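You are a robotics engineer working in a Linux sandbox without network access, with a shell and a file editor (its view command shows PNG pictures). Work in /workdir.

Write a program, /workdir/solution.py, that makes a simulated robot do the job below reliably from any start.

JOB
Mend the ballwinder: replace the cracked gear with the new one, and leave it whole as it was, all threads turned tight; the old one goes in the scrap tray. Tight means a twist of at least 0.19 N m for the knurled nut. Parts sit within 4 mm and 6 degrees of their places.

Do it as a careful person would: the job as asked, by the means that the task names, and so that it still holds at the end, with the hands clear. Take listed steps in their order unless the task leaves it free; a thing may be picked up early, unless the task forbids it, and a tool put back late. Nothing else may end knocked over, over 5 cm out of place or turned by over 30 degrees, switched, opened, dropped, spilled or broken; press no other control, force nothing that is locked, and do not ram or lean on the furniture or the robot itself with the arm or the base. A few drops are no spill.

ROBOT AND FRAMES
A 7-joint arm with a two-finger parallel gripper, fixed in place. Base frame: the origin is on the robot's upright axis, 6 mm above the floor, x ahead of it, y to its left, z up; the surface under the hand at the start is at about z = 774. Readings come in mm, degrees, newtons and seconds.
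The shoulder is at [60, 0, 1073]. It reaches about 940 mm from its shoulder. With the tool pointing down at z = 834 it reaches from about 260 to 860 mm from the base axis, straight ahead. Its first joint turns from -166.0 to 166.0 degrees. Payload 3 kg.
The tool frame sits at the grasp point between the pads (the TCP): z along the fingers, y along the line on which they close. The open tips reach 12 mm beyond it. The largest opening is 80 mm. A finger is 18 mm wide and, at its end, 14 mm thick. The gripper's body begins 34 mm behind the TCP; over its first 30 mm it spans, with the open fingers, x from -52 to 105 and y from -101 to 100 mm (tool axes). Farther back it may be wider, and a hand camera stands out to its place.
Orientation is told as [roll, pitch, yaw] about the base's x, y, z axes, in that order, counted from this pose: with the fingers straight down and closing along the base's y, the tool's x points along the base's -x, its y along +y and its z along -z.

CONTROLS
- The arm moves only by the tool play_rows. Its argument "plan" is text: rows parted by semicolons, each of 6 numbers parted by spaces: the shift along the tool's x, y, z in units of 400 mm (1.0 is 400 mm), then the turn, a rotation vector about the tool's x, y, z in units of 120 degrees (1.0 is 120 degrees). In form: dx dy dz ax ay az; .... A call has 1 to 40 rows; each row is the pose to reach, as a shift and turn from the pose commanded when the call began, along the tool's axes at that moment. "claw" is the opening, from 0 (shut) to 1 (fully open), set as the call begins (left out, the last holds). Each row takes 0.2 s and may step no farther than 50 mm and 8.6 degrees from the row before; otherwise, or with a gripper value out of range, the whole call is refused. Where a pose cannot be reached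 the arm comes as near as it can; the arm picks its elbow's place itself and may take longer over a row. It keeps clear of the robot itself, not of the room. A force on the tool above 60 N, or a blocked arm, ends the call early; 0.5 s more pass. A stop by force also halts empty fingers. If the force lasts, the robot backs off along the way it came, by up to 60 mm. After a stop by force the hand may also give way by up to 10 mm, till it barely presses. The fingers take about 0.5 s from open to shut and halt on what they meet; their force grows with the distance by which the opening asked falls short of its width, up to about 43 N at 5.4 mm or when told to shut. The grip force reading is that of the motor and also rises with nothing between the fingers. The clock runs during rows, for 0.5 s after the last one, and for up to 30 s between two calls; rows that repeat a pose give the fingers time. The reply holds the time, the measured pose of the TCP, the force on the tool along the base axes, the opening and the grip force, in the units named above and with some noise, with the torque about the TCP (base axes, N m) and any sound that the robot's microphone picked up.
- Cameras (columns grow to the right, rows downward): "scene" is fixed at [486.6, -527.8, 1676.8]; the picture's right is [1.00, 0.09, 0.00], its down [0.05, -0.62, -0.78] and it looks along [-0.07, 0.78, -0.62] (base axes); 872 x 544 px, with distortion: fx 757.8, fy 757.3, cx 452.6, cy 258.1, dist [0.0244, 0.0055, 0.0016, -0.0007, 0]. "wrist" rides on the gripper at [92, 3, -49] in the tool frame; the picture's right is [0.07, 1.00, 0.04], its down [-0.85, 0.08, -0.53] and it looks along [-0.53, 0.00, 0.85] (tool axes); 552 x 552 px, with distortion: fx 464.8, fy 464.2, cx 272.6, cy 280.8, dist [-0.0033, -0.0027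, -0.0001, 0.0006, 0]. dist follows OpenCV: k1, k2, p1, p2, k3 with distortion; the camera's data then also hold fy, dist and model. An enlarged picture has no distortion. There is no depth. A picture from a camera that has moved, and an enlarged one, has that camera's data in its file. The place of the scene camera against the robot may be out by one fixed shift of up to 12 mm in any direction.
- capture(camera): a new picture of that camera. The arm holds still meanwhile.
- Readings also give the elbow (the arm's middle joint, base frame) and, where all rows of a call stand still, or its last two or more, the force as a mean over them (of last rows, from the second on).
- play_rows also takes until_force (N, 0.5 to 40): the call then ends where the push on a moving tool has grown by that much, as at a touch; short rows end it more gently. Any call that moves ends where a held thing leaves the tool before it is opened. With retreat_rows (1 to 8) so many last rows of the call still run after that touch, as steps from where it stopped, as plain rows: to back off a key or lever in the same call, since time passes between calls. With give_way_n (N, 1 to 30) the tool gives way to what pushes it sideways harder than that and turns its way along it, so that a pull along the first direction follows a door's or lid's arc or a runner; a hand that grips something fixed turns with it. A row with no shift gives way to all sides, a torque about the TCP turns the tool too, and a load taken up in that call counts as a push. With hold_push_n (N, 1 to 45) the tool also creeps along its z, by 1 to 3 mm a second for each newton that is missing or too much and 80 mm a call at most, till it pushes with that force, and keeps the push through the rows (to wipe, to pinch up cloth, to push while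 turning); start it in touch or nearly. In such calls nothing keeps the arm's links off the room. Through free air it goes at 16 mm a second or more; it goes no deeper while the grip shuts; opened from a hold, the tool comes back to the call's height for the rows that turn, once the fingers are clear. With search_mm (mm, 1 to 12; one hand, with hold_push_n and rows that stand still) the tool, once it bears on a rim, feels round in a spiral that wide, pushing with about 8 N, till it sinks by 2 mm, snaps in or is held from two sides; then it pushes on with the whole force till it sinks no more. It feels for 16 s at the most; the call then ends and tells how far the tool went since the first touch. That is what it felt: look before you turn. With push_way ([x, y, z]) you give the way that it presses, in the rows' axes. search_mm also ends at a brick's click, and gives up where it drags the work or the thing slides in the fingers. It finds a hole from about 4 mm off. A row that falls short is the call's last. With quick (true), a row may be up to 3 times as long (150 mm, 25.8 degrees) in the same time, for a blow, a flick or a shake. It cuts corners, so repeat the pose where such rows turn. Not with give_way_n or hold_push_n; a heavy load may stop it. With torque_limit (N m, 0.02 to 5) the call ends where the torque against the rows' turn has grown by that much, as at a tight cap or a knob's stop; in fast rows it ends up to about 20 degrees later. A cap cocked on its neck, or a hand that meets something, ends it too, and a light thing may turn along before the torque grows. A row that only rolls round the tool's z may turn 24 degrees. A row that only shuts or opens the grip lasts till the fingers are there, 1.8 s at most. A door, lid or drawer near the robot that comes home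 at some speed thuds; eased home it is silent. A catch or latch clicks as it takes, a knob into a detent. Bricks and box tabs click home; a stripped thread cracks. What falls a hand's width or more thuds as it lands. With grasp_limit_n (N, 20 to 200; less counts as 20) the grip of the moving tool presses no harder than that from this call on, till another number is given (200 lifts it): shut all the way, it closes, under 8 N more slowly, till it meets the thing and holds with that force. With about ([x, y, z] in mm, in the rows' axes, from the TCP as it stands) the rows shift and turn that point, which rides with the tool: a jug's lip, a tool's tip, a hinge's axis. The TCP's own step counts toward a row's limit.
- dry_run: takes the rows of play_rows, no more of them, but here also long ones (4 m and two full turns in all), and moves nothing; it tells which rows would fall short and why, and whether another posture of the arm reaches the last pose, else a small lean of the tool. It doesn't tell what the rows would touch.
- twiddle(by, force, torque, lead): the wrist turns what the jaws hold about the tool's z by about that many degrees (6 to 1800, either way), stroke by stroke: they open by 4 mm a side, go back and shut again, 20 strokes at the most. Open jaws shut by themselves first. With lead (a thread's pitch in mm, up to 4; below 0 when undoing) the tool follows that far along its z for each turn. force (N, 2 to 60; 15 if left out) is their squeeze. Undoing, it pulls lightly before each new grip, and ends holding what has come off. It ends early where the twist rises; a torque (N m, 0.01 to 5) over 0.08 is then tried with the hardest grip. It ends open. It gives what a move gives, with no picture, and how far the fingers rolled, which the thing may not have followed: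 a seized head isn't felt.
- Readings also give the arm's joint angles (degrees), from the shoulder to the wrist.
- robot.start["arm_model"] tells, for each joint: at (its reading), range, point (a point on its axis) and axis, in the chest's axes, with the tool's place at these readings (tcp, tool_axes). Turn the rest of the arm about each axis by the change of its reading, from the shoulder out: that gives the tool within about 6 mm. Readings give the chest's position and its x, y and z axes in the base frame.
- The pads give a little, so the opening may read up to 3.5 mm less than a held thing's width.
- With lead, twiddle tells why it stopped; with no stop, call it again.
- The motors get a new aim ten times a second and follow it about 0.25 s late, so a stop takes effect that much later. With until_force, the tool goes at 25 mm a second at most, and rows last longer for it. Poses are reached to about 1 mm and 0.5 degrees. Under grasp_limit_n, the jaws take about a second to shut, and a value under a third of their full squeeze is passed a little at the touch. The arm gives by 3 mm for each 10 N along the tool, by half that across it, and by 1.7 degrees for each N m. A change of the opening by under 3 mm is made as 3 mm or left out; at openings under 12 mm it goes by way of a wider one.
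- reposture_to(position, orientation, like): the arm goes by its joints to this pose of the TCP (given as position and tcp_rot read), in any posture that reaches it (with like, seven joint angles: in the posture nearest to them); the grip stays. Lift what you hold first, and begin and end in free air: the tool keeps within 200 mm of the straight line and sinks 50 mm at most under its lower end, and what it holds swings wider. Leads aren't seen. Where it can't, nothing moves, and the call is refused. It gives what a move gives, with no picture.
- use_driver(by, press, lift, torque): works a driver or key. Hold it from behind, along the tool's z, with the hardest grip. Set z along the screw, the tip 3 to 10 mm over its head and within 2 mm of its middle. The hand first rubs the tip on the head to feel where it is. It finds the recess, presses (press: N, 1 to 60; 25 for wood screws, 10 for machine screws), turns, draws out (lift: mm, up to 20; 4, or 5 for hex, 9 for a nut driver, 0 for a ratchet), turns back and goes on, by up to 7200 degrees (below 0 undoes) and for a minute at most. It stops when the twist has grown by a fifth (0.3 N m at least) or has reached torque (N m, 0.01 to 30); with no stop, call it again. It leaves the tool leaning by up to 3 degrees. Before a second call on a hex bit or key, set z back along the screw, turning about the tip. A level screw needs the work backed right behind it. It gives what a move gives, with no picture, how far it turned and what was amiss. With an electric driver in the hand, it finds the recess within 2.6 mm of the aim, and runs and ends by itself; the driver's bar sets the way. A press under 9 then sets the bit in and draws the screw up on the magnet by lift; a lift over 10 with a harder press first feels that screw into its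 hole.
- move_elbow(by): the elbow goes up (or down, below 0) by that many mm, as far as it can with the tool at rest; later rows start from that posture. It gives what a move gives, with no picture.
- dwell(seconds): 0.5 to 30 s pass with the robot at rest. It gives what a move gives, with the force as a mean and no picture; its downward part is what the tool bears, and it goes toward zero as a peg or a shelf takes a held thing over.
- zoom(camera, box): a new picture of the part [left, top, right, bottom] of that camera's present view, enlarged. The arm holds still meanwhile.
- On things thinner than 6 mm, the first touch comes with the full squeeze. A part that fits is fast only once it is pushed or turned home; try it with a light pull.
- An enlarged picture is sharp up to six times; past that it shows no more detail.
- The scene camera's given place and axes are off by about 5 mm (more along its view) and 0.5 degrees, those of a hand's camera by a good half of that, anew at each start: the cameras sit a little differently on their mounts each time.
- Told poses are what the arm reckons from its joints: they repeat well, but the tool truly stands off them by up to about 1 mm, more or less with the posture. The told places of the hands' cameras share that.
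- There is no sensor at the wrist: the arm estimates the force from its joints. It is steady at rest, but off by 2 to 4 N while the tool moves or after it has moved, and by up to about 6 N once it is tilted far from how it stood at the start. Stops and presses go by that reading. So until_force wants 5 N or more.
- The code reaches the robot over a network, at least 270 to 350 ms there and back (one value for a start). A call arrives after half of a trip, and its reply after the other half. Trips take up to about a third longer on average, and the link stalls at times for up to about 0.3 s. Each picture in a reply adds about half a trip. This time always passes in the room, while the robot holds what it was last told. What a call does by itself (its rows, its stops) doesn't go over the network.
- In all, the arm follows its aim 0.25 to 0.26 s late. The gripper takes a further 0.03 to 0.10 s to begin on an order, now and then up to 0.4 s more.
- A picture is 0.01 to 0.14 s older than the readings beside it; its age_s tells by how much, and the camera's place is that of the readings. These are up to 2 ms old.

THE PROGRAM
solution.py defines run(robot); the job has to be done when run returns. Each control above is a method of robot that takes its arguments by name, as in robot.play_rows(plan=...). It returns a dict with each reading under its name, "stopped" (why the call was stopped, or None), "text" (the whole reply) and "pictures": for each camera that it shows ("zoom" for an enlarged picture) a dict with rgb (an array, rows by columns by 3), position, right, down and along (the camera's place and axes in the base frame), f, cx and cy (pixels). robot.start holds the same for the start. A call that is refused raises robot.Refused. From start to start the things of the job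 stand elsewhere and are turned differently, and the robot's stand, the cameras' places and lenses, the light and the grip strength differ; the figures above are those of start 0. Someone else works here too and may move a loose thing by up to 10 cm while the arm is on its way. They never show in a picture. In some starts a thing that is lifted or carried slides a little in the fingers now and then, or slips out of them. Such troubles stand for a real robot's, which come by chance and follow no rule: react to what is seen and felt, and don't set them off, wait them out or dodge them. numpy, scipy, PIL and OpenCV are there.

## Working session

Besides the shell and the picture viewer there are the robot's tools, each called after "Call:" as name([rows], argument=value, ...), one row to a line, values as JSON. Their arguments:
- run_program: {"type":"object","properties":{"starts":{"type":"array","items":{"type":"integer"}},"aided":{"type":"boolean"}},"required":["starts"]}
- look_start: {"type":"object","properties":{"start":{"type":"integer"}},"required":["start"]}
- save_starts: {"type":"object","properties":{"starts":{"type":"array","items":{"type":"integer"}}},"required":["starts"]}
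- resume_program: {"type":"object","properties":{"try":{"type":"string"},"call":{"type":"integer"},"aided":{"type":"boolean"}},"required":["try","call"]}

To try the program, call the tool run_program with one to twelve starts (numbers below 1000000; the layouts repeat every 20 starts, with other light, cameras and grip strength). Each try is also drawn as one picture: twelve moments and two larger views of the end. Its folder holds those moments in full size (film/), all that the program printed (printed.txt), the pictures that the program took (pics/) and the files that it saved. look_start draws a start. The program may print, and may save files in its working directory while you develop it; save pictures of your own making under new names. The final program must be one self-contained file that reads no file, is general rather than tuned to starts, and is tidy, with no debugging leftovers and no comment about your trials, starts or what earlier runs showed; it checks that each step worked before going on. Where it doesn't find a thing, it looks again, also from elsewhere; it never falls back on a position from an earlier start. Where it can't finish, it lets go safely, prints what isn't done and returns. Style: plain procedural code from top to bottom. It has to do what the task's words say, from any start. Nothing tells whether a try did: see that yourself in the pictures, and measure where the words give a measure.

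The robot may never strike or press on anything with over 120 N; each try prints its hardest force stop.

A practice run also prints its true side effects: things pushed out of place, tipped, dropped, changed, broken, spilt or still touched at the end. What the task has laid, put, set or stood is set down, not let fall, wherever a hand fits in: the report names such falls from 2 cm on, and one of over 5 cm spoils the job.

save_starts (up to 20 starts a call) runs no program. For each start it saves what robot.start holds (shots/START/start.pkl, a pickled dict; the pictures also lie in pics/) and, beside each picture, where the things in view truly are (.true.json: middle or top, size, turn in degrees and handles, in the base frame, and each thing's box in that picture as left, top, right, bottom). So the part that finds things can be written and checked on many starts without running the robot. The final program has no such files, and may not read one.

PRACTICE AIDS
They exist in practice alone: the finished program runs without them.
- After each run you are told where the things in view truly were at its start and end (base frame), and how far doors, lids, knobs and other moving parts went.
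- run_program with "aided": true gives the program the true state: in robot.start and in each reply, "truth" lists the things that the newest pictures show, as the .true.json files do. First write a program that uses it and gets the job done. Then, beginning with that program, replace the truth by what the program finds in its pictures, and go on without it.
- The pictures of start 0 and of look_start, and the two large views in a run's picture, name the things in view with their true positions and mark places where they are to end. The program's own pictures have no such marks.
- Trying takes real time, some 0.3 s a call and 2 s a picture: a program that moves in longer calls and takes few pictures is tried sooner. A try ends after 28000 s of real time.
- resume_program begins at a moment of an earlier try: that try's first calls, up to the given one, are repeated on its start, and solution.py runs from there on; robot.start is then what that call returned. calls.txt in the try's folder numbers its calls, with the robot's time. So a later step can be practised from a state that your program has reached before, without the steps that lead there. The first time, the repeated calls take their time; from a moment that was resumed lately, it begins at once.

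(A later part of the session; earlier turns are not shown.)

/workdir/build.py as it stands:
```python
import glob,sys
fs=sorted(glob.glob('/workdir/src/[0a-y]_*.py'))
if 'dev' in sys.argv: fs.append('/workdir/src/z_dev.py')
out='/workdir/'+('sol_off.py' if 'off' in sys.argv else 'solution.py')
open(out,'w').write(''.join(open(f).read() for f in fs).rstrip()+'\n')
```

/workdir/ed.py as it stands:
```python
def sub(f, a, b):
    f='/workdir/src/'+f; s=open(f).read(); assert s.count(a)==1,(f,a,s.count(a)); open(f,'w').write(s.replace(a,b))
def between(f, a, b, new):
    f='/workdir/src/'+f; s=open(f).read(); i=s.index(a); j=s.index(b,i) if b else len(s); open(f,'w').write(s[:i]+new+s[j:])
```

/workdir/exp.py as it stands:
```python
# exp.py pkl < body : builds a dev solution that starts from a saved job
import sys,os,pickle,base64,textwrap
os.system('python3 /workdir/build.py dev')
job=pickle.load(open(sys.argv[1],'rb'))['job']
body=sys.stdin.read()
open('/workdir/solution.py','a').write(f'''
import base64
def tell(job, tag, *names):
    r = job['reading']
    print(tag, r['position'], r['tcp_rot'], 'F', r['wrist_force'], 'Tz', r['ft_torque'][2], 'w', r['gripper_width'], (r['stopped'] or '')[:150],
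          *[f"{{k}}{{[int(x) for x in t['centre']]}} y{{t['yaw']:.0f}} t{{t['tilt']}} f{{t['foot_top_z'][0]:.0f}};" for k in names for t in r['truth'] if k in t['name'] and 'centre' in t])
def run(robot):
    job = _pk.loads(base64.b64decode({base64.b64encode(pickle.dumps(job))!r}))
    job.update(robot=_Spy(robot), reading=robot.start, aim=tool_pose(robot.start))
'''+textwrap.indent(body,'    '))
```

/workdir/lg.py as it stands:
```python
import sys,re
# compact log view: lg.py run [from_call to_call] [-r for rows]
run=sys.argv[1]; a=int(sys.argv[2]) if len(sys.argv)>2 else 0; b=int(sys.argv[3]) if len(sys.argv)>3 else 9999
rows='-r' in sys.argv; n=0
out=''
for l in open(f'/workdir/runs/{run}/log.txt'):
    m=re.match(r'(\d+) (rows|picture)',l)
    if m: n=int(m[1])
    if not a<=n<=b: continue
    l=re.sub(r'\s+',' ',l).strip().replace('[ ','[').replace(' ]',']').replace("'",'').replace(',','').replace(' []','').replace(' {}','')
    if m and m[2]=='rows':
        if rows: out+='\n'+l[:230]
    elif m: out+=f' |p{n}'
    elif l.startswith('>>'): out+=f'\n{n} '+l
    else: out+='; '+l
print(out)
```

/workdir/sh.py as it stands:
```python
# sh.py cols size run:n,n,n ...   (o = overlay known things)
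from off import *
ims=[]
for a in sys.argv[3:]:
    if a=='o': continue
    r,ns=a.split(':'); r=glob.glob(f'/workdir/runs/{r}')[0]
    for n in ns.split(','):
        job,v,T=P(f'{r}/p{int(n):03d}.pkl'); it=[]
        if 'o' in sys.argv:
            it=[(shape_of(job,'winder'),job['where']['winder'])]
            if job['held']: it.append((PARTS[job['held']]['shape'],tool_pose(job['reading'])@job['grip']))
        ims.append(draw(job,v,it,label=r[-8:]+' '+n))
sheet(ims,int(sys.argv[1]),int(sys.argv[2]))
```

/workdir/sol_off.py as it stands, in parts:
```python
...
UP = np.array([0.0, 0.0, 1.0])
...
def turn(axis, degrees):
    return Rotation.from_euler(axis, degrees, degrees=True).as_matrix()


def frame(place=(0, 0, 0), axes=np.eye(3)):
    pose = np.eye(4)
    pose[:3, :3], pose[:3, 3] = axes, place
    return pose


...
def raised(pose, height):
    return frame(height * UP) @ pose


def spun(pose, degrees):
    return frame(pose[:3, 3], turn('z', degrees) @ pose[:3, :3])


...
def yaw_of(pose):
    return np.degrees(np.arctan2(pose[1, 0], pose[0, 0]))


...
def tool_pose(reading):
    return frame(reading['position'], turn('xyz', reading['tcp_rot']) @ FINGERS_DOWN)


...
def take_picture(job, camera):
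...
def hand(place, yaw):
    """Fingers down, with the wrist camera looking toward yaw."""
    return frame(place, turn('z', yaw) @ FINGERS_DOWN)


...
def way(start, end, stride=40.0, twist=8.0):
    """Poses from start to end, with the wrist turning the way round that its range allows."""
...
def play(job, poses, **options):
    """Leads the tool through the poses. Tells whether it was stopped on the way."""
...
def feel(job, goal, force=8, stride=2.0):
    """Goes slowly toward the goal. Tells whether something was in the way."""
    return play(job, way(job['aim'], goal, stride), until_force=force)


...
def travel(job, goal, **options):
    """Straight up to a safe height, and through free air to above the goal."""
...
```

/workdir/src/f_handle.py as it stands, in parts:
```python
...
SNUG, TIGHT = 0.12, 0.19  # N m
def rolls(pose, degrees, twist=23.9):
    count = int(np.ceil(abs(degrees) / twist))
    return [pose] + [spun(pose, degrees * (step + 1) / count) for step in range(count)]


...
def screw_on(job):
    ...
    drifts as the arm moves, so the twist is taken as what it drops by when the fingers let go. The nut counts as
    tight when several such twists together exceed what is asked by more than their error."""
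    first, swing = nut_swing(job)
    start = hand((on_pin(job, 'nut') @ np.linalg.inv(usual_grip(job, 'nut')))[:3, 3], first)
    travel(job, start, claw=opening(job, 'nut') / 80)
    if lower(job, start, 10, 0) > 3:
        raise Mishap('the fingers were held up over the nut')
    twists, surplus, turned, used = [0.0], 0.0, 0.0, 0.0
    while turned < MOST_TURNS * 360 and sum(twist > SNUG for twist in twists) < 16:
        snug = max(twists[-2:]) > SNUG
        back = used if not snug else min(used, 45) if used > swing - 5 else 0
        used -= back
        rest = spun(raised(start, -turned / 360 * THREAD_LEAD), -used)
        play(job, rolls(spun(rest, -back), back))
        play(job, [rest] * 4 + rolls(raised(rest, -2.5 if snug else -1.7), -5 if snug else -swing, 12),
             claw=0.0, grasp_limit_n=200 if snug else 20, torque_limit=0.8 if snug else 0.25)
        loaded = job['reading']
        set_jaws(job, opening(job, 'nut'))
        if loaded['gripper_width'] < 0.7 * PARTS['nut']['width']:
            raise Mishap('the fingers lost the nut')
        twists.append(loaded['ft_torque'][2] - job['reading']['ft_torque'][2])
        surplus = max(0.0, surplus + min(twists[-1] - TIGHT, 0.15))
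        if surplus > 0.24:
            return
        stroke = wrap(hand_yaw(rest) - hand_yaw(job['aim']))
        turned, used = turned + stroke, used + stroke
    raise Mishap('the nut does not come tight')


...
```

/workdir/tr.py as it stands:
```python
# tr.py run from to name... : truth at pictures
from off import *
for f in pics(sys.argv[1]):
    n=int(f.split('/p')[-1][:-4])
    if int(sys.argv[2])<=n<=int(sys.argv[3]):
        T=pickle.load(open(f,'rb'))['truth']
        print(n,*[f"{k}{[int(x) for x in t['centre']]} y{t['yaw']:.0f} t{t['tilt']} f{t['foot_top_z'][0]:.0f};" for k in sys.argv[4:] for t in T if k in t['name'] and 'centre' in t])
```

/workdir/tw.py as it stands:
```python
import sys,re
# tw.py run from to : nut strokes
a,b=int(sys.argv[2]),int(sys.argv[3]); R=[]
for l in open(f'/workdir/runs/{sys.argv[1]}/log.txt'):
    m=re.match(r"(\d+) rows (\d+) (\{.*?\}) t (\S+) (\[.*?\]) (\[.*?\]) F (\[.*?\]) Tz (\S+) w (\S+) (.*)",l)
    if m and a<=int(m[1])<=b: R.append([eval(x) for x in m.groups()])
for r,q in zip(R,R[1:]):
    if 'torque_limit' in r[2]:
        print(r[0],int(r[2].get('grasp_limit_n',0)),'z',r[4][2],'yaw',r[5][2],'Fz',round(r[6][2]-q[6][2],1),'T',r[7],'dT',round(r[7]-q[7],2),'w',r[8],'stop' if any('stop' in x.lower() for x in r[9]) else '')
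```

Call:
run_program(starts=[3,6,7,8,9,10], aided=true)

```text
start 3: the program ran to its end; ended at 1274 s after 543 calls; force stops 0; side effects: none; picture: runs/023_start3/film.png
truly, at the start (base frame, mm): ballwinder base middle [215.0, 607.0, 834.0], turned -16.0 degrees; large gear middle [159.0, 622.0, 835.0], turned -16.0 degrees; new gear middle [440.0, 521.0, 804.0], turned 150.0 degrees; gear cover middle [204.0, 610.0, 839.0], turned -16.0 degrees; winding spool middle [250.0, 597.0, 874.0], turned -16.0 degrees; crank middle [137.0, 628.0, 869.0], turned 165.0 degrees; knurled nut middle [159.0, 622.0, 870.0], turned -16.0 degrees; scrap top [17.0, 624.0, 798.0], turned 3.0 degrees; purple project board middle [258.0, 580.0, 782.0], turned 3.0 degrees; scrap tray middle [17.0, 624.0, 803.0], turned 3.0 degrees; starch bottle trigger middle [394.0, 892.0, 951.0], turned to -0.0 degrees (shut 0.0, open 20.0)
truly, at the end (base frame, mm): ballwinder base middle [195.0, 610.0, 834.0], turned -20.0 degrees; large gear middle [140.0, 630.0, 835.0], turned -21.0 degrees; gear cover middle [185.0, 613.0, 839.0], turned -19.0 degrees; winding spool middle [229.0, 599.0, 874.0], turned -28.0 degrees; crank middle [119.0, 638.0, 869.0], turned 159.0 degrees; knurled nut middle [140.0, 630.0, 870.0], turned -42.0 degrees; cracked gear middle [16.0, 624.0, 808.0], turned 3.0 degrees; scrap top [17.0, 624.0, 798.0], turned 3.0 degrees; scrap tray middle [17.0, 624.0, 803.0], turned 3.0 degrees; purple project board middle [258.0, 580.0, 782.0], turned 3.0 degrees; ballwinder leaflet middle [130.0, 893.0, 903.0], turned 0.0 degrees; iron heat dial middle [-162.0, 756.0, 850.0], turned to 0.0 degrees (shut 0.0, open 270.0); iron middle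 [-162.0, 741.0, 846.0], turned 90.0 degrees; tape measure middle [459.0, 792.0, 804.0], turned -87.0 degrees; starch bottle middle [415.0, 914.0, 883.0], turned 46.0 degrees
truly, parts that move: starch bottle trigger turns from 0 (shut) to 20 (open) degrees: -0 at the start, -0 to -0 on the way, -0 at the end; iron heat dial turns from 0 (shut) to 270 (open) degrees: 0 at the start, 0 to 0 on the way, 0 at the end
scale 0.977 true 0.983 err [-0.1 -0.4  1.2] yaw 0.5 mount [-1.   1.5 -1.1 -0.1 -0.   0.3] board [-0. -2.] -0.2 [592. 220.] [591.0, 218.0, 23.0]
call 195 Trouble: the fingers did not close on the nut.
call 503 Trouble: the fingers lost the nut.
The ballwinder is mended and the cracked gear is in the scrap tray.

start 6: the program ran to its end; ended at 1202 s after 556 calls; force stops 0; side effects: none; picture: runs/023_start6/film.png
truly, at the start (base frame, mm): ballwinder base middle [592.0, -48.0, 840.0], turned -104.0 degrees; large gear middle [606.0, 9.0, 841.0], turned -104.0 degrees; new gear middle [568.0, -241.0, 811.0], turned -89.0 degrees; gear cover middle [595.0, -36.0, 845.0], turned -104.0 degrees; winding spool middle [584.0, -82.0, 880.0], turned -104.0 degrees; crank middle [611.0, 31.0, 876.0], turned 76.0 degrees; knurled nut middle [606.0, 9.0, 876.0], turned -104.0 degrees; scrap top [675.0, 155.0, 804.0], turned -89.0 degrees; small orange t-shirt middle [405.0, 359.0, 809.0], its own corners (two of the hem, then the upper outer ends) [[416.0, 281.0, 779.0], [402.0, 352.0, 779.0], [499.0, 416.0, 778.0], [333.0, 299.0, 778.0]], the middle of its top edge [421.0, 445.0, 782.0], 20% lying open; scrap tray middle [675.0, 155.0, 810.0], turned -89.0 degrees; iron heat dial middle [753.0, 323.0, 856.0], turned to 0.0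 degrees (shut 0.0, open 270.0); iron middle [738.0, 322.0, 853.0], turned 4.0 degrees; coat button middle [567.0, 513.0, 784.0], turned -74.0 degrees
truly, at the end (base frame, mm): ballwinder base middle [553.0, 60.0, 839.0], turned 144.0 degrees; large gear middle [601.0, 26.0, 841.0], turned 144.0 degrees; gear cover middle [563.0, 54.0, 844.0], turned 143.0 degrees; winding spool middle [524.0, 81.0, 878.0], turned 138.0 degrees; crank middle [618.0, 13.0, 876.0], turned -37.0 degrees; knurled nut middle [600.0, 26.0, 876.0], turned -106.0 degrees; cracked gear middle [677.0, 156.0, 814.0], turned -89.0 degrees; scrap top [676.0, 155.0, 804.0], turned -89.0 degrees; purple project board middle [624.0, -81.0, 789.0], turned -89.0 degrees; scrap tray middle [676.0, 155.0, 810.0], turned -89.0 degrees; ballwinder leaflet middle [915.0, 45.0, 910.0], turned -86.0 degrees; iron middle [738.0, 322.0, 853.0], turned 4.0 degrees; starch bottle trigger middle [939.0, -239.0, 957.0], turned to -0.0 degrees (shut 0.0, open 20.0)
truly, parts that move: iron heat dial turns from 0 (shut) to 270 (open) degrees: 0 at the start, 0 to 0 on the way, 0 at the end; starch bottle trigger turns from 0 (shut) to 20 (open) degrees: -0 at the start, -0 to -0 on the way, -0 at the end; bobbin winder start key slides from 0 (shut) to 2 (open) mm: -0 at the start, -0 to -0 on the way, -0 at the end
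scale 0.975 true 0.978 err [-0.2 -1.   0.4] yaw 0.2 mount [ 1.7  0.1 -5.8 -0.1 -0.1 -0. ] board [-1. -1.] 0.2 [583. 229.] [581.0, 226.0, 23.0]
call 440 Trouble: the fingers lost the nut.
The ballwinder is mended and the cracked gear is in the scrap tray.

start 7: the program ran to its end; ended at 1050 s after 449 calls; force stops 0; side effects: none; picture: runs/023_start7/film.png
truly, at the start (base frame, mm): ballwinder base middle [523.0, 500.0, 849.0], turned -37.0 degrees; large gear middle [475.0, 536.0, 851.0], turned -37.0 degrees; new gear middle [665.0, 313.0, 819.0], turned 74.0 degrees; gear cover middle [514.0, 507.0, 854.0], turned -37.0 degrees; winding spool middle [552.0, 478.0, 890.0], turned -37.0 degrees; crank middle [457.0, 550.0, 886.0], turned 143.0 degrees; knurled nut middle [475.0, 536.0, 886.0], turned -37.0 degrees; scrap top [415.0, 670.0, 812.0], turned -146.0 degrees; purple project board middle [563.0, 470.0, 796.0], turned -42.0 degrees; scrap tray middle [415.0, 670.0, 818.0], turned -146.0 degrees
truly, at the end (base frame, mm): ballwinder base middle [520.0, 500.0, 849.0], turned -37.0 degrees; large gear middle [472.0, 537.0, 851.0], turned -37.0 degrees; gear cover middle [510.0, 507.0, 854.0], turned 142.0 degrees; winding spool middle [548.0, 479.0, 890.0], turned -37.0 degrees; crank middle [454.0, 550.0, 886.0], turned 142.0 degrees; knurled nut middle [472.0, 537.0, 886.0], turned 86.0 degrees; cracked gear middle [415.0, 672.0, 823.0], turned -20.0 degrees; scrap top [417.0, 672.0, 812.0], turned -147.0 degrees; purple project board middle [564.0, 472.0, 796.0], turned -42.0 degrees; scrap tray middle [417.0, 672.0, 818.0], turned -147.0 degrees; ballwinder leaflet middle [688.0, 779.0, 917.0], turned -40.0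 degrees; iron middle [367.0, 848.0, 860.0], turned 50.0 degrees
truly, parts that move: iron heat dial turns from 0 (shut) to 270 (open) degrees: 0 at the start, 0 to 0 on the way, 0 at the end; starch bottle trigger turns from 0 (shut) to 20 (open) degrees: -0 at the start, -0 to -0 on the way, -0 at the end; bobbin winder start key slides from 0 (shut) to 2 (open) mm: -0 at the start, -0 to -0 on the way, -0 at the end
scale 0.996 true 1.000 err [-0.4 -0.3  0.8] yaw -0.4 mount [ 3.  -0.4 -1.4  0.1  0.5  0.2] board [-1. -0.] 0.0 [591. 215.] [590.0, 213.0, 24.0]
call 119 Trouble: the cover slipped out of the fingers.
The ballwinder is mended and the cracked gear is in the scrap tray.

start 8: the program ran to its end; ended at 684 s after 302 calls; force stops 0; side effects: none; picture: runs/023_start8/film.png
truly, at the start (base frame, mm): ballwinder base middle [226.0, 609.0, 845.0], turned -21.0 degrees; large gear middle [169.0, 630.0, 847.0], turned -21.0 degrees; new gear middle [453.0, 526.0, 815.0], turned 16.0 degrees; gear cover middle [215.0, 613.0, 851.0], turned -21.0 degrees; winding spool middle [260.0, 596.0, 886.0], turned -21.0 degrees; crank middle [148.0, 638.0, 882.0], turned 159.0 degrees; knurled nut middle [169.0, 630.0, 882.0], turned -21.0 degrees; scrap top [60.0, 691.0, 808.0], turned -122.0 degrees; purple project board middle [289.0, 632.0, 792.0], turned -8.0 degrees; scrap tray middle [60.0, 691.0, 814.0], turned -122.0 degrees
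truly, at the end (base frame, mm): ballwinder base middle [225.0, 609.0, 845.0], turned -20.0 degrees; large gear middle [169.0, 630.0, 847.0], turned -20.0 degrees; small gear middle [259.0, 596.0, 845.0], turned -20.0 degrees; gear cover middle [213.0, 613.0, 851.0], turned -20.0 degrees; winding spool middle [420.0, 393.0, 801.0], turned 26.0 degrees; crank middle [112.0, 463.0, 799.0], turned 173.0 degrees; knurled nut middle [25.0, 476.0, 789.0], turned -4.0 degrees; cracked gear middle [61.0, 693.0, 819.0], turned -14.0 degrees; scrap top [60.0, 691.0, 808.0], turned -122.0 degrees; small orange t-shirt middle [-204.0, 501.0, 812.0], its own corners (two of the hem, then the upper outer ends) [[-125.0, 498.0, 782.0], [-198.0, 497.0, 782.0], [-244.0, 604.0, 782.0], [-157.0, 420.0, 782.0]], the middle of its top edge [-285.0, 532.0, 786.0], 20% lying open; scrap tray middle [60.0, 691.0, 814.0], turned -122.0 degrees
truly, parts that move: iron heat dial turns from 0 (shut) to 270 (open) degrees: 0 at the start, 0 to 0 on the way, 0 at the end; starch bottle trigger turns from 0 (shut) to 20 (open) degrees: -0 at the start, -0 to -0 on the way, -0 at the end; bobbin winder start key slides from 0 (shut) to 2 (open) mm: -0 at the start, -0 to -0 on the way, -0 at the end
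scale 1.003 true 1.006 err [-0.8 -0.6  0.9] yaw 0.4 mount [-1.6 -1.9  3.2  0.5  0.2 -0.3] board [ 0. -1.] 0.1 [599. 221.] [598.0, 217.0, 24.0]
call 164 Trouble: the spool slipped out of the fingers.
call 187 Trouble: the spool was not found.
call 210 Trouble: the spool was not found.
call 232 Trouble: the spool was not found.
call 255 Trouble: the spool was not found.
call 278 Trouble: the spool was not found.
call 301 Trouble: the spool was not found.
Not done: mount the spool, mount the crank, fasten the nut.

start 9: the program ran to its end; ended at 991 s after 405 calls; force stops 0; side effects: none; picture: runs/023_start9/film.png
truly, at the start (base frame, mm): ballwinder base middle [581.0, 301.0, 837.0], turned -70.0 degrees; large gear middle [560.0, 359.0, 839.0], turned -70.0 degrees; new gear middle [652.0, 114.0, 806.0], turned -36.0 degrees; gear cover middle [577.0, 313.0, 843.0], turned -70.0 degrees; winding spool middle [594.0, 266.0, 879.0], turned -70.0 degrees; crank middle [552.0, 381.0, 875.0], turned 110.0 degrees; knurled nut middle [560.0, 359.0, 875.0], turned -70.0 degrees; scrap top [459.0, 496.0, 800.0], turned -121.0 degrees; scrap tray middle [459.0, 496.0, 806.0], turned -121.0 degrees; purple project board middle [586.0, 287.0, 784.0], turned -47.0 degrees; iron heat dial middle [446.0, 676.0, 851.0], turned to 0.0 degrees (shut 0.0, open 270.0)
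truly, at the end (base frame, mm): ballwinder base middle [580.0, 302.0, 837.0], turned -70.0 degrees; large gear middle [559.0, 359.0, 839.0], turned -69.0 degrees; gear cover middle [576.0, 313.0, 843.0], turned -70.0 degrees; winding spool middle [593.0, 267.0, 879.0], turned -70.0 degrees; crank middle [551.0, 380.0, 875.0], turned 110.0 degrees; knurled nut middle [559.0, 359.0, 875.0], turned -64.0 degrees; cracked gear middle [461.0, 497.0, 811.0], turned -49.0 degrees; scrap top [460.0, 496.0, 800.0], turned -121.0 degrees; purple project board middle [586.0, 287.0, 784.0], turned -48.0 degrees; scrap tray middle [460.0, 496.0, 806.0], turned -121.0 degrees; ballwinder leaflet middle [750.0, 569.0, 904.0], turned -45.0 degrees; iron heat dial middle [446.0, 676.0, 851.0], turned to 0.0 degrees (shut 0.0, open 270.0); starch bottle trigger middle [945.0, 406.0, 952.0], turned to -0.0 degrees (shut 0.0, open 20.0); iron middle [436.0, 665.0, 847.0], turned 45.0 degrees
truly, parts that move: iron heat dial turns from 0 (shut) to 270 (open) degrees: 0 at the start, 0 to 0 on the way, 0 at the end; starch bottle trigger turns from 0 (shut) to 20 (open) degrees: -0 at the start, -0 to -0 on the way, -0 at the end; bobbin winder start key slides from 0 (shut) to 2 (open) mm: -0 at the start, -0 to -0 on the way, -0 at the end
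scale 1.022 true 1.022 err [-0.4 -0.4 -0.4] yaw 0.1 mount [ 0.9 -0.6 -7.3  0.1 -0.2  0. ] board [-0.  1.] -0.5 [585. 228.] [582.0, 221.0, 24.0]
call 189 Trouble: the fingers did not close on the crank.
The ballwinder is mended and the cracked gear is in the scrap tray.

start 10: the program ran to its end; ended at 708 s after 305 calls; force stops 0; side effects: none; picture: runs/023_start10/film.png
truly, at the start (base frame, mm): ballwinder base middle [580.0, 473.0, 853.0], turned -23.0 degrees; large gear middle [523.0, 497.0, 855.0], turned -23.0 degrees; new gear middle [671.0, 281.0, 823.0], turned -86.0 degrees; gear cover middle [569.0, 478.0, 859.0], turned -23.0 degrees; winding spool middle [614.0, 458.0, 896.0], turned -23.0 degrees; crank middle [502.0, 507.0, 891.0], turned 157.0 degrees; knurled nut middle [523.0, 497.0, 892.0], turned -23.0 degrees; scrap top [477.0, 629.0, 816.0], turned -1.0 degrees
truly, at the end (base frame, mm): ballwinder base middle [580.0, 473.0, 853.0], turned -23.0 degrees; large gear middle [523.0, 497.0, 855.0], turned -24.0 degrees; small gear middle [614.0, 458.0, 854.0], turned -23.0 degrees; gear cover middle [569.0, 477.0, 859.0], turned -23.0 degrees; winding spool middle [676.0, 200.0, 821.0], turned -89.0 degrees; crank middle [366.0, 402.0, 807.0], turned 138.0 degrees; knurled nut middle [301.0, 458.0, 797.0], turned 171.0 degrees; cracked gear middle [477.0, 629.0, 827.0], turned -1.0 degrees; scrap top [477.0, 629.0, 816.0], turned -1.0 degrees
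truly, parts that move: iron heat dial turns from 0 (shut) to 270 (open) degrees: 0 at the start, 0 to 0 on the way, 0 at the end; starch bottle trigger turns from 0 (shut) to 20 (open) degrees: -0 at the start, -0 to -0 on the way, -0 at the end; bobbin winder start key slides from 0 (shut) to 2 (open) mm: -0 at the start, -0 to -0 on the way, -0 at the end; presser foot lever turns from 0 (shut) to 50 (open) degrees: 48 at the start, 48 to 48 on the way, 48 at the end; sewing machine start key slides from 0 (shut) to 2 (open) mm: -0 at the start, -0 to -0 on the way, -0 at the end; sewing machine needle bar slides from 0 (shut) to 24 (open) mm: 0 at the start, 0 to 0 on the way, 0 at the end
scale 1.033 true 1.033 err [-0.4 -0.3 -0.4] yaw -0.2 mount [ 1.1 -1.1  4.3  0.2  0.5 -0.1] board [-2. -2.] 0.8 [589. 226.] [586.0, 220.0, 23.0]
call 166 Trouble: the spool slipped out of the fingers.
call 189 Trouble: the spool was not found.
call 212 Trouble: the spool was not found.
call 235 Trouble: the spool was not found.
call 258 Trouble: the spool was not found.
call 281 Trouble: the spool was not found.
call 304 Trouble: the spool was not found.
Not done: mount the spool, mount the crank, fasten the nut.
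```

```bash
cd /workdir; python3 lg.py 023_start8 160 168 -r | cut -c1-330; python3 lg.py 023_start10 163 168 -r| cut -c1-330;  python3 lg.py 023_start7 114 128 -r| cut -c1-330; python3 tr.py 023_start8 160 172 spool; python3 tr.py 023_start10 160 172 spool; python3 tr.py 023_start7 110 128 cover; grep -h "^164 \|^166 " runs/023_start8/log.txt | cut -c150-600
```

```text
 |p160; match 324 12 0 [0.79] [-0.2 -0.1 -0.1 0. 0. -0.8]
161 rows 1 {claw: 0.59 grasp_limit_n: 200.0} t 386.9 [452.1 417.1 914.1] [0.2 -0.2 43.1] F [-0.5 -0.9 0.1] Tz 0.07 w 47.5 [mean force: [-0.48 -0.98 0.06]]
162 rows 19 {until_force: 8.0} t 391.5 [451.0 417.9 843.3] [-0.3 0.0 42.6] F [-0.7 -1.2 0.2] Tz 0.1 w 47.5; lower 0.0
163 rows 1 {claw: 0.0 grasp_limit_n: 200.0} t 393.2 [451.2 417.8 843.5] [-0.2 0.0 42.6] F [0.0 -0.9 0.3] Tz 0.08 w 31.4 [mean force: [-0.11 -0.9 0.24]]
164 rows 11 t 395.6 [365.4 496.8 965.0] [0.0 0.1 54.4] F [0.3 0.4 -0.3] Tz 0.0 w 0.0 [heard: thud stopped in row 8: the held thing left the tool; the commanded pose is now the measured one]; INHAND 164 [54.8 -106.6 141.3] tilt 97 yaw -29; !! the spool slipped out of the fingers
165 rows 1 {claw: 0.59 grasp_limit_n: 200.0} t 396.8 [365.4 496.8 965.0] [0.1 0.0 54.3] F [0.4 0.9 -0.8] Tz 0.0 w 47.5 [mean force: [0.42 0.87 -0.8]]
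166 rows 6 {until_force: 8.0} t 398.9 [365.1 496.7 995.0] [0.1 0.1 54.3] F [-0.8 -1.3 -0.9] Tz 0.01 w 47.5; feel False short by 0.0
167 rows 1 t 399.9 [365.1 496.8 994.9] [0.1 0.0 54.4] F [-0.7 -1.2 -0.9] Tz 0.01 w 47.5 [mean force: [-0.77 -1.25 -0.94]]
167 >> locate spool
168 rows 1 {claw: 1.0} t 401.5 [365.4 496.2 965.6] [0.1 0.0 54.4] F [-0.8 -0.4 0.0] Tz 0.05 w 79.7

163 rows 1 {claw: 0.6 grasp_limit_n: 200.0} t 405.4 [622.9 175.0 925.2] [0.1 0.0 37.6] F [-0.2 0.8 -0.7] Tz -0.01 w 48.0 [mean force: [-0.23 0.79 -0.7]]
164 rows 19 {until_force: 8.0} t 410.1 [623.1 174.9 853.0] [0.1 0.0 38.9] F [0.8 -0.2 -0.4] Tz 0.02 w 48.0; lower 0.0
165 rows 1 {claw: 0.0 grasp_limit_n: 200.0} t 411.9 [623.1 174.9 853.0] [0.1 0.0 38.9] F [0.9 -0.2 -0.4] Tz 0.02 w 31.5 [mean force: [0.86 -0.15 -0.38]]
166 rows 12 t 413.4 [623.0 174.8 964.7] [0.0 -0.1 38.9] F [1.4 -1.1 -0.4] Tz 0.07 w 0.0 [stopped in row 4: the held thing left the tool; the commanded pose is now the measured one]; INHAND 166 [-59.8 -14.8 119.7] tilt 78 yaw -122; !! the spool slipped out of the fingers
167 rows 1 {claw: 0.6 grasp_limit_n: 200.0} t 414.8 [622.9 174.8 965.1] [0.1 0.0 38.9] F [0.1 -0.5 0.1] Tz 0.08 w 48.0 [mean force: [0.2 -0.5 0.08]]
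168 rows 6 {until_force: 8.0} t 416.9 [622.9 175.1 994.4] [0.1 0.0 38.9] F [0.9 -0.2 -1.3] Tz 0.02 w 48.0; feel False short by 0.0
 |p114; match 1056 12 4 [0.73 0.26] [0.3 0.4 -0.4 0. 0. 0.]
115 rows 1 {claw: 0.33 grasp_limit_n: 200.0} t 298.3 [513.1 505.9 918.0] [0.1 0.2 52.7] F [-1.1 0.9 1.5] Tz 0.08 w 26.6 [mean force: [-1.13 0.9 1.43]]
116 rows 16 {until_force: 8.0} t 302.4 [513.1 506.8 862.5] [0.1 0.2 52.7] F [-1.2 0.3 0.9] Tz 0.06 w 26.6; lower 0.0
117 rows 1 {claw: 0.0 grasp_limit_n: 200.0} t 303.6 [513.1 506.8 862.8] [0.1 0.2 52.7] F [-1.3 0.4 0.9] Tz 0.06 w 10.6 [mean force: [-1.31 0.39 1.02]]
118 rows 16 {until_force: 8.0} t 307.6 [513.4 506.9 911.0] [0.1 0.2 52.7] F [-0.7 0.9 1.0] Tz 0.08 w 10.6; feel False short by 0.0
119 rows 6 t 310.1 [436.4 330.6 922.3] [0.2 -0.2 48.1] F [-1.7 0.5 0.2] Tz 0.13 w 0.0 [heard: thud stopped in row 6: the held thing left the tool; the commanded pose is now the measured one]; INHAND 119 [1.8 0.2 121.1] tilt 0 yaw 0; !! the cover slipped out of the fingers
120 rows 1 {claw: 0.33 grasp_limit_n: 200.0} t 311.4 [436.5 330.7 922.3] [0.2 -0.2 48.1] F [-1.7 0.6 0.2] Tz 0.14 w 25.9 [mean force: [-1.67 0.56 0.19]]
121 rows 6 {until_force: 8.0} t 313.4 [436.1 330.3 951.6] [0.2 -0.3 48.1] F [-0.5 0.4 0.6] Tz -0.02 w 25.9; feel False short by 0.0
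122 rows 1 t 314.5 [435.9 330.3 952.6] [0.2 -0.2 48.1] F [-0.2 0.7 0.1] Tz -0.03 w 25.9 [mean force: [-0.18 0.62 0.04]]
122 >> locate cover
123 rows 1 {claw: 1.0} t 316.0 [436.7 331.1 922.5] [-0.3 -0.1 48.1] F [-2.2 -0.4 1.8] Tz -0.02 w 80.0 |p124; match 96 12 4 [0.43 0.24] [12.3 10.1 -0. 0. 0. -0.3]
124 >> seek cover
125 rows 4 {claw: 1.0} t 318.4 [350.1 257.4 1028.9] [-0.1 0.0 41.4] F [-0.4 1.0 2.5] Tz 0.05 w 80.0 |p126
127 rows 20 {claw: 1.0} t 353.9 [420.5 318.0 936.2] [-0.2 -0.2 -163.5] F [-1.4 -0.7 0.6] Tz 0.05 w 80.0
128 rows 4 {claw: 1.0} t 355.6 [434.4 329.8 918.2] [-0.2 0.0 -132.6] F [-1.8 0.4 2.3] Tz 0.05 w 80.0
160 spool[452, 417, 820] y-48 t0 f781; spool[611, 755, 805] y-38 t0 f781; spool[672, 724, 805] y-14 t0 f781;
169 spool[420, 393, 801] y26 t98 f761; spool[611, 755, 805] y-38 t0 f781; spool[672, 724, 805] y-14 t0 f781;
171 spool[420, 393, 801] y26 t98 f761;
160 spool[623, 175, 829] y-40 t0 f789;
162 spool[623, 175, 829] y-40 t0 f789; spool[999, 279, 813] y-99 t0 f789; spool[1032, 210, 813] y-33 t0 f789;
171 spool[676, 200, 821] y-89 t80 f778; spool[999, 279, 813] y-99 t0 f789; spool[1032, 210, 813] y-33 t0 f789;
112 cover[513, 507, 854] y-37 t0 f847;
114 cover[513, 507, 854] y-37 t0 f847;
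124 cover[435, 330, 792] y-42 t0 f784;
126 cover[435, 330, 792] y-42 t0 f784;
the tool; the commanded pose is now the measured one']
```

```bash
cd /workdir && cat > tw.sh <<'E'
python3 /workdir/tw.py $1 $2 $3 | awk '{printf "%s:%s z%d y%d F%d dT%s w%s%s| ", $1,($2==200?"H":"l"),$4*10%1000,$6,$8,$12,$14,($15=="stop"?"S":"")}'; echo
E
sh tw.sh 023_start6 200 560; python3 lg.py 023_start6 195 560 | cut -c1-300; python3 tr.py 023_start6 195 560 base knurled
```

```text
201:l z878 y-105 F0 dT-0.02 w25.0S| 211:l z900 y-108 F5 dT-0.01 w25.0| 214:l z894 y-108 F3 dT0.0 w24.1| 217:l z893 y-108 F4 dT0.03 w24.5| 220:l z891 y-108 F2 dT0.01 w25.4| 223:l z891 y-108 F4 dT-0.02 w25.6| 226:l z887 y-109 F2 dT-0.03 w25.4| 229:l z888 y-108 F3 dT-0.09 w24.1| 232:l z892 y-108 F5 dT-0.02 w24.5| 235:l z893 y-108 F5 dT0.0 w25.2| 238:l z890 y-108 F5 dT0.0 w25.6| 241:l z890 y-108 F5 dT0.01 w25.4| 244:l z883 y-108 F2 dT0.03 w24.5| 247:l z882 y-108 F5 dT0.02 w23.9| 250:l z880 y-108 F3 dT0.01 w25.0| 253:l z883 y-108 F5 dT-0.01 w25.6| 256:l z881 y-108 F4 dT-0.01 w25.6| 259:l z882 y-108 F4 dT0.02 w24.8| 262:l z880 y-109 F4 dT0.01 w23.8| 265:l z879 y-108 F4 dT-0.01 w24.8| 268:l z874 y-109 F3 dT-0.01 w25.4| 271:l z873 y-108 F4 dT-0.02 w25.6| 274:l z870 y-109 F3 dT-0.01 w25.0| 277:l z870 y-108 F2 dT0.01 w23.9| 280:l z869 y-109 F3 dT-0.02 w24.7| 283:l z873 y-108 F4 dT-0.03 w25.4| 286:l z871 y-108 F4 dT0.01 w25.6| 289:l z869 y-109 F2 dT-0.06 w25.0| 292:l z865 y-109 F2 dT0.01 w23.9| 295:l z865 y-108 F4 dT-0.02 w24.7| 298:l z863 y-108 F2 dT-0.02 w25.4| 301:l z868 y-109 F4 dT-0.01 w25.6| 304:l z863 y-109 F3 dT0.02 w25.0| 307:l z862 y-108 F4 dT0.0 w23.9| 310:l z862 y-108 F4 dT0.08 w24.1| 313:l z860 y-61 F0 dT0.05 w23.9S| 316:l z847 y-77 F1 dT0.01 w23.9S| 319:l z843 y-58 F2 dT-0.05 w25.4S| 322:l z845 y-84 F1 dT-0.16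 w23.9S| 325:l z842 y-57 F1 dT-0.1 w25.6S| 328:l z848 y-55 F0 dT-0.03 w25.6S| 331:l z846 y-57 F0 dT-0.02 w25.6S| 334:l z843 y-60 F0 dT-0.03 w25.2S| 337:l z846 y-58 F0 dT0.02 w25.0S| 340:l z847 y-59 F0 dT-0.01 w25.0S| 343:l z844 y-86 F0 dT-0.12 w23.9S| 346:l z842 y-56 F1 dT-0.16 w25.4S| 349:l z852 y-56 F0 dT-0.05 w25.4S| 352:l z844 y-55 F0 dT0.05 w25.4S| 355:l z847 y-55 F0 dT-0.12 w25.2S| 358:l z842 y-55 F0 dT-0.08 w25.2S| 361:l z844 y-55 F0 dT0.01 w25.4S| 364:l z848 y-55 F1 dT0.06 w25.0S| 367:l z847 y-55 F0 dT-0.02 w25.2S| 370:l z842 y-56 F0 dT0.0 w25.2S| 373:l z842 y-56 F2 dT-0.08 w24.8S| 376:l z842 y-56 F0 dT-0.03 w24.5S| 379:l z842 y-55 F0 dT0.03 w23.9S| 382:l z844 y-55 F0 dT-0.26 w23.8S| 385:l z844 y-55 F0 dT-0.09 w23.8S| 388:l z845 y-56 F1 dT-0.15 w23.8S| 391:l z844 y-57 F0 dT0.06 w23.8S| 394:l z847 y-57 F0 dT0.03 w23.9S| 397:l z847 y-58 F0 dT-0.09 w23.8S| 400:l z844 y-60 F0 dT-0.14 w23.8S| 403:l z844 y-61 F0 dT-0.11 w23.9S| 406:l z842 y-63 F0 dT-0.25 w23.9S| 409:l z839 y-66 F1 dT-0.03 w23.9S| 412:l z838 y-65 F0 dT-0.12 w23.8S| 415:l z839 y-69 F0 dT-0.12 w23.9S| 418:l z838 y-63 F0 dT-0.2 w23.9S| 421:l z848 y-64 F0 dT-0.03 w23.9S| 424:l z847 y-58 F1 dT-0.19 w23.8S| 427:l z846 y-61 F0 dT-0.11 w23.9S| 430:l z846 y-60 F0 dT0.09 w23.9S| 433:l z845 y-59 F1 dT-0.15 w23.9S| 436:l z842 y-59 F0 dT-0.1 w23.9S| 439:l z853 y-57 F2 dT-0.05 w16.4S| 453:l z843 y-77 F0 dT-0.1 w25.6S| 456:l z842 y-76 F0 dT-0.04 w25.6S| 459:l z845 y-77 F0 dT0.09 w25.0S| 462:l z844 y-81 F0 dT-0.11 w24.7S| 465:l z842 y-99 F0 dT-0.22 w23.9S| 468:l z841 y-76 F0 dT-0.01 w25.6S| 471:l z844 y-79 F0 dT0.01 w25.0S| 474:l z844 y-98 F0 dT-0.12 w23.9S| 477:l z839 y-78 F0 dT0.03 w25.4S| 480:l z843 y-108 F0 dT-0.22 w23.9S| 483:l z842 y-75 F0 dT-0.07 w25.0S| 486:l z841 y-75 F0 dT0.05 w24.8S| 489:l z839 y-77 F0 dT-0.12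 w24.5S| 492:l z846 y-75 F0 dT0.04 w23.9S| 495:l z845 y-77 F0 dT0.03 w23.9S| 498:l z843 y-78 F0 dT0.04 w23.9S| 501:l z844 y-79 F0 dT0.04 w23.9S| 504:l z844 y-81 F0 dT-0.18 w23.9S| 507:l z842 y-84 F0 dT0.09 w23.9S| 510:l z836 y-89 F0 dT0.07 w23.9S| 513:l z836 y-110 F3 dT0.04 w23.9| 516:l z847 y-109 F1 dT-0.08 w25.0S| 519:l z843 y-89 F0 dT-0.03 w25.6S| 522:l z843 y-76 F0 dT0.06 w24.7S| 525:l z840 y-77 F1 dT0.07 w24.8S| 528:l z839 y-80 F1 dT0.11 w25.4S| 531:l z836 y-83 F0 dT0.0 w25.4S| 534:l z838 y-78 F0 dT-0.05 w24.7S| 537:l z833 y-76 F0 dT-0.01 w24.1S| 540:l z839 y-75 F0 dT0.13 w23.9S| 543:H z835 y-79 F3 dT0.29 w23.6| 546:H z835 y-84 F3 dT0.41 w23.6| 
; INHAND 195 [2. 0.1 -1.] tilt 0 yaw 175 |p196; match 1380 12 4 [0.85 0.46] [-0.3 0.4 0.3 0. 0. 0.]
196 >> slip_on nut; lower 9.6 |p198; height_over 9.6; lower 2.7; height_over 2.7
200 >> start_nut; feel True short by -6.0; feel False short by 0.0
205 >> locate nut |p207; match 1984 12 4 [0.51 0.24] [0. 0.5 0.1 0. 0. 0.5]; match 1624 12 4 [0.58 0.31] [0.1 0.5 0. 0. 0. 0.5]; pose_on_pin nut (0.74 4.7 array([-0.2 -0.4 4.8 0.1 -0.  -0.]))
207 >> screw_on; lower 0.0; !! the fingers lost the nut; feel False short by 0.0
443 >> locate nut |p445; match 1984 12 4 [0.2 0.12] [-9. 14.8 -0.1 0. 0. -2.9]; match 1624 12 4 [0.17 0.13] [-8.5 13.9 0.1 0. 0. -2.7]
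445 >> seek winder |p447 |p449; match 1984 12 4 [0.57 0.43] [-0.1 0.3 -0.1 0. 0. -0.1]; match 1624 12 4 [0.58 0.35] [-0.1 0.4 -0.1 0. 0. -0.1]; pose_on_pin nut (0.74 -0.0 array([0.3 -0.7 0.  0.2 -0.1 0.]))
449 >> screw_on; lower 0.0; feel False short by 0.0
549 >> locate nut |p551; match 1984 12 4 [0.21 0.2] [-2.3 0.4 -0.1 0. 0. -3.2]; match 1624 12 4 [0.22 0.19] [-9.9 6.9 0. 0. 0. -3.6]
551 >> seek winder |p553 |p555; match 1984 12 4 [0.6 0.26] [0. -0.1 -0. 0. 0. 0.1]; match 1624 12 4 [0.57] [-0.1 -0.1 0.1 0. 0. 0.1]; pose_on_pin nut (0.75 0.6 array([0.6 0.3 0.6 -0.1 0.4 0.]))
196 base[593, -46, 840] y-104 t0 f800; knurled[606, 12, 946] y119 t0 f937;
198 base[593, -46, 840] y-104 t0 f800; knurled[607, 12, 887] y119 t0 f879;
207 base[593, -45, 840] y-103 t0 f800; knurled[606, 12, 881] y69 t0 f872;
445 base[568, -23, 840] y-123 t0 f800; knurled[600, 27, 876] y9 t0 f868;
447 base[568, -23, 840] y-123 t0 f800; knurled[600, 27, 876] y9 t0 f868;
449 base[568, -23, 840] y-123 t0 f800; knurled[600, 27, 876] y9 t0 f868;
551 base[553, 60, 839] y144 t1 f797; knurled[600, 26, 876] y-106 t1 f867;
553 base[553, 60, 839] y144 t1 f797; knurled[600, 26, 876] y-106 t1 f867;
555 base[553, 60, 839] y144 t1 f797; knurled[600, 26, 876] y-106 t1 f867;
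```

```bash
cd /workdir && for r in 3 7 9; do python3 tw.py 023_start$r 300 420 | awk '{printf "%s:%s y%d %s%s| ", $1,($2==200?"H":"l"),$6,$12,($15=="stop"?"S":"")}'; echo; echo; done; python3 tr.py 023_start3 215 510 base; grep -h "^313 " runs/023_start6/log.txt | cut -c150-500;  python3 sh.py 4 300 023_start8:169,171,173,175 023_start10:171,173,175,178
```

```text
301:l y-29 -0.01| 304:l y-29 0.04| 307:l y-29 -0.02| 310:l y-29 -0.01| 313:l y-21 0.03S| 316:l y-29 -0.01| 319:l y-28 0.02| 322:l y-11 0.04S| 325:l y29 0.05S| 328:l y4 -0.13S| 331:l y32 -0.04S| 334:l y32 -0.11S| 337:l y6 -0.26S| 340:l y30 -0.01S| 343:l y12 0.11S| 346:l y30 0.03S| 349:l y6 -0.2S| 352:l y32 -0.07S| 355:l y31 -0.02S| 358:l y16 -0.04S| 361:l y29 -0.05S| 364:l y15 0.01S| 367:l y27 -0.02S| 370:l y5 -0.22S| 373:l y31 -0.11S| 376:l y3 -0.25S| 379:l y31 -0.1S| 382:l y31 -0.03S| 385:l y30 -0.08S| 388:l y30 -0.08S| 391:l y10 -0.02S| 394:l y31 0.07S| 397:l y28 -0.03S| 400:l y12 -0.18S| 403:l y7 0.02S| 406:l y31 -0.08S| 409:l y-1 -0.2S| 412:l y32 -0.12S| 415:l y31 -0.07S| 418:l y32 -0.13S| 

302:l y-57 -0.01| 305:l y-57 -0.02| 308:l y-58 -0.01| 311:l y-57 0.0| 314:l y-57 -0.02| 317:l y-58 -0.05| 320:l y-56 0.0S| 323:l y-9 -0.03S| 326:l y-12 -0.01S| 329:l y-13 0.05S| 332:l y-14 -0.03S| 335:l y8 -0.06S| 338:l y7 -0.14S| 341:l y7 -0.08S| 344:l y-16 0.03S| 347:l y-21 0.05S| 350:l y7 -0.09S| 353:l y6 -0.04S| 356:l y-17 0.03S| 359:l y8 -0.15S| 362:l y4 -0.07S| 365:l y6 -0.04S| 368:l y6 -0.09S| 371:l y7 -0.12S| 374:l y7 -0.06S| 377:l y7 -0.03S| 380:l y-15 0.02S| 383:l y5 -0.05S| 386:l y4 -0.07S| 389:l y-16 0.06S| 392:l y-16 0.01S| 395:l y-17 0.03S| 398:l y-16 0.05S| 401:l y3 -0.13S| 404:l y5 0.0S| 407:l y3 -0.11S| 410:l y-19 0.03S| 413:l y-21 0.06S| 416:l y-28 0.03S| 419:l y8 0.01S| 

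300:l y-74 0.01| 303:l y-74 0.0| 306:l y-74 -0.01| 309:l y-74 0.0| 312:l y-74 0.02| 315:l y-74 -0.01| 318:l y-74 0.0| 321:l y-74 -0.02| 324:l y-74 0.05| 327:l y-74 -0.01| 330:l y-74 -0.03| 333:l y-74 0.03| 336:l y-74 -0.03| 339:l y-74 -0.01| 342:l y-74 -0.05| 345:l y-74 -0.03| 348:l y-74 -0.03| 351:l y-74 0.03| 354:l y-74 0.03| 357:l y-45 -0.03S| 360:l y-74 -0.02| 363:l y-53 0.03S| 366:l y-74 -0.04| 369:l y-74 0.06| 372:l y-74 0.02| 375:l y-74 -0.02| 378:l y-74 0.03| 381:l y-74 -0.02| 384:l y-74 -0.03| 387:l y-63 0.02S| 390:l y-28 0.18S| 393:H y-33 0.21| 396:H y-38 0.38| 399:H y-43 0.49| 

219 base[216, 606, 834] y-15 t0 f794;
508 base[196, 612, 834] y-19 t0 f794;
510 base[196, 612, 834] y-19 t0 f794;
23.9 ['stopped in row 7: the torque grew by the amount asked; the commanded pose is now the measured one']Traceback (most recent call last):
  File "/workdir/sh.py", line 8, in <module>
    job,v,T=P(f'{r}/p{int(n):03d}.pkl'); it=[]
            ~^^^^^^^^^^^^^^^^^^^^^^^^^^
  File "/workdir/off.py", line 10, in P
    d=pickle.load(open(f,'rb')); pic=dict(d['pic']); pic['rgb']=cv2.imdecode(pic['rgb'],1)
                  ~~~~^^^^^^^^
FileNotFoundError: [Errno 2] No such file or directory: '/workdir/runs/023_start8/p175.pkl'
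```

```bash
cd /workdir && python3 - <<'E'
from ed import *
sub('f_handle.py',"snug = max(twists[-2:]) > SNUG","snug = max(twists[-3:]) > SNUG")
sub('f_handle.py',"""        play(job, [rest] * 4 + rolls(raised(rest, -2.5 if snug else -1.7), -5 if snug else -swing, 12),
             claw=0.0, grasp_limit_n=200 if snug else 20, torque_limit=0.8 if snug else 0.25)
""","""        push, stroke, squeeze, limit = (2.5, 5, 200, 0.8) if snug else (1.7, swing, 20, 0.25)
        stopped = play(job, [rest] * 4 + rolls(raised(rest, -push), -stroke, 12),
                       claw=0.0, grasp_limit_n=squeeze, torque_limit=limit)
""")
sub('f_handle.py',"twists.append(loaded","twists.append(limit if stopped else loaded")
sub('f_handle.py',"for twist in twists) < 16","for twist in twists[-16:]) < 12")
E
python3 exp.py runs/023_start8/p169.pkl <<'E'
spot = job['board'] @ frame((20, -job['board size'][1] / 2 - 110, -24))
print('table', spot[2, 3])
for tilt in (0, 30, 45, 55, 65, 75, 90, -15, -25, -35, -50, -65):
    pose = hand(spot[:3, 3] + 100 * UP, yaw_of(job['board']) + (180 if tilt > 0 else 0)) @ frame((0, 0, 0), turn('y', tilt))
    if tilt < 0: pose = spun(pose, 180)
    try:
        travel(job, raised(pose, 60), claw=0.55)
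        play(job, way(job['aim'], raised(pose, 20 if tilt < -40 else -20)))
        feel(job, raised(pose, -100), force=6, stride=2)
    except Mishap as m: print(m)
    r = job['reading']
    print(tilt, 'z', round(r['position'][2] - spot[2, 3], 1), 'camera z', round((tool_pose(r) @ job['camera'])[2, 3] - spot[2, 3]), r['tcp_rot'], r['joint angles'], r['ft_torque'], (r['stopped'] or '')[:40])
    if tilt in (55, -35): take_picture(job, 'scene')
    play(job, way(job['aim'], raised(pose, 80)))
E
```

```text
(no output)
```

Call:
resume_program(try="023_start8", call=169, aided=true)

```text
start 8: the program ran to its end; ended at 547 s after 51 calls; force stops 0; side effects: none; picture: runs/024_start8/film.png
truly, at the start (base frame, mm): ballwinder base middle [226.0, 609.0, 845.0], turned -21.0 degrees; large gear middle [169.0, 630.0, 847.0], turned -21.0 degrees; new gear middle [453.0, 526.0, 815.0], turned 16.0 degrees; gear cover middle [215.0, 613.0, 851.0], turned -21.0 degrees; winding spool middle [260.0, 596.0, 886.0], turned -21.0 degrees; crank middle [148.0, 638.0, 882.0], turned 159.0 degrees; knurled nut middle [169.0, 630.0, 882.0], turned -21.0 degrees; scrap top [60.0, 691.0, 808.0], turned -122.0 degrees; purple project board middle [289.0, 632.0, 792.0], turned -8.0 degrees; scrap tray middle [60.0, 691.0, 814.0], turned -122.0 degrees
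truly, at the end (base frame, mm): ballwinder base middle [225.0, 609.0, 845.0], turned -20.0 degrees; large gear middle [169.0, 630.0, 847.0], turned -20.0 degrees; small gear middle [259.0, 596.0, 845.0], turned -20.0 degrees; gear cover middle [213.0, 613.0, 851.0], turned -20.0 degrees; winding spool middle [422.0, 394.0, 801.0], turned 26.0 degrees; crank middle [112.0, 464.0, 799.0], turned 173.0 degrees; knurled nut middle [25.0, 476.0, 789.0], turned -4.0 degrees; cracked gear middle [61.0, 693.0, 819.0], turned -14.0 degrees; scrap top [60.0, 691.0, 808.0], turned -122.0 degrees; purple project board middle [289.0, 632.0, 792.0], turned -8.0 degrees; scrap tray middle [60.0, 691.0, 814.0], turned -122.0 degrees; spare bobbin middle [656.0, 569.0, 787.0], turned -23.0 degrees
truly, parts that move: iron heat dial turns from 0 (shut) to 270 (open) degrees: 0 at the start, 0 to 0 on the way, 0 at the end; starch bottle trigger turns from 0 (shut) to 20 (open) degrees: -0 at the start, -0 to -0 on the way, -0 at the end
table 780.8621668219236
0 z 12.0 camera z 66 [-0.1, 0.0, -7.7] [60.0, 19.8, 1.6, 143.0, -1.8, 17.4, 71.0] [0.07, -0.06, -0.03] stopped in row 37: the force on the tool
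30 z 15.2 camera z 107 [-0.1, 29.8, 171.8] [64.8, 20.2, 0.5, 139.8, -71.3, 30.3, -40.5] [0.03, -0.15, 0.02] stopped in row 35: the force on the tool
45 z 15.0 camera z 116 [-0.1, 45.0, 172.2] [66.1, 22.7, 6.1, 138.2, -82.2, 46.9, -26.8] [-0.05, -0.18, 0.03] stopped in row 35: the force on the tool
55 z 16.6 camera z 121 [-0.2, 54.9, 172.0] [68.1, 25.5, 8.6, 136.9, -85.0, 58.4, -21.3] [0.17, -0.02, 0.06] stopped in row 34: the force on the tool
65 z 28.2 camera z 132 [0.3, 64.9, 172.3] [70.3, 27.7, 10.7, 135.8, -86.0, 70.1, -18.3] [-0.03, -0.22, 0.08] stopped in row 28: the force on the tool
75 z 39.1 camera z 139 [0.3, 75.3, 172.4] [72.9, 31.3, 11.8, 134.0, -86.9, 81.9, -15.5] [0.08, -0.33, 0.13] stopped in row 22: the force on the tool
90 z 70.1 camera z 159 [98.3, 89.9, -89.7] [75.3, 34.9, 13.1, 131.9, -87.8, 98.2, -13.7] [-0.04, -0.3, 0.35] stopped in row 7: the arm was blocked; t
-15 z 14.2 camera z 43 [-0.1, -15.0, 172.4] [58.7, 20.7, 1.4, 138.0, 27.6, 29.9, -137.3] [0.03, -0.24, -0.04] stopped in row 36: the force on the tool
-25 z 16.7 camera z 28 [0.0, -24.9, 171.9] [56.6, 22.5, 0.3, 133.6, 35.6, 40.7, -145.7] [-0.27, -0.29, -0.2] stopped in row 34: the force on the tool
-35 z 38.7 camera z 32 [-0.1, -34.8, 172.2] [54.3, 22.2, -1.1, 130.1, 39.0, 53.5, -149.8] [-0.18, -0.23, -0.13] stopped in row 23: the force on the tool
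-50 z 41.7 camera z 8 [0.2, -50.1, 171.7] [49.3, 28.1, -1.3, 122.9, 43.5, 69.6, -154.8] [-0.2, -0.38, -0.17] stopped in row 40: the force on the tool
-65 z 69.4 camera z 12 [-0.1, -64.7, 172.1] [44.5, 32.1, -0.4, 116.6, 45.8, 85.7, -155.9] [-0.28, -0.35, -0.22] stopped in row 28: the force on the tool
```

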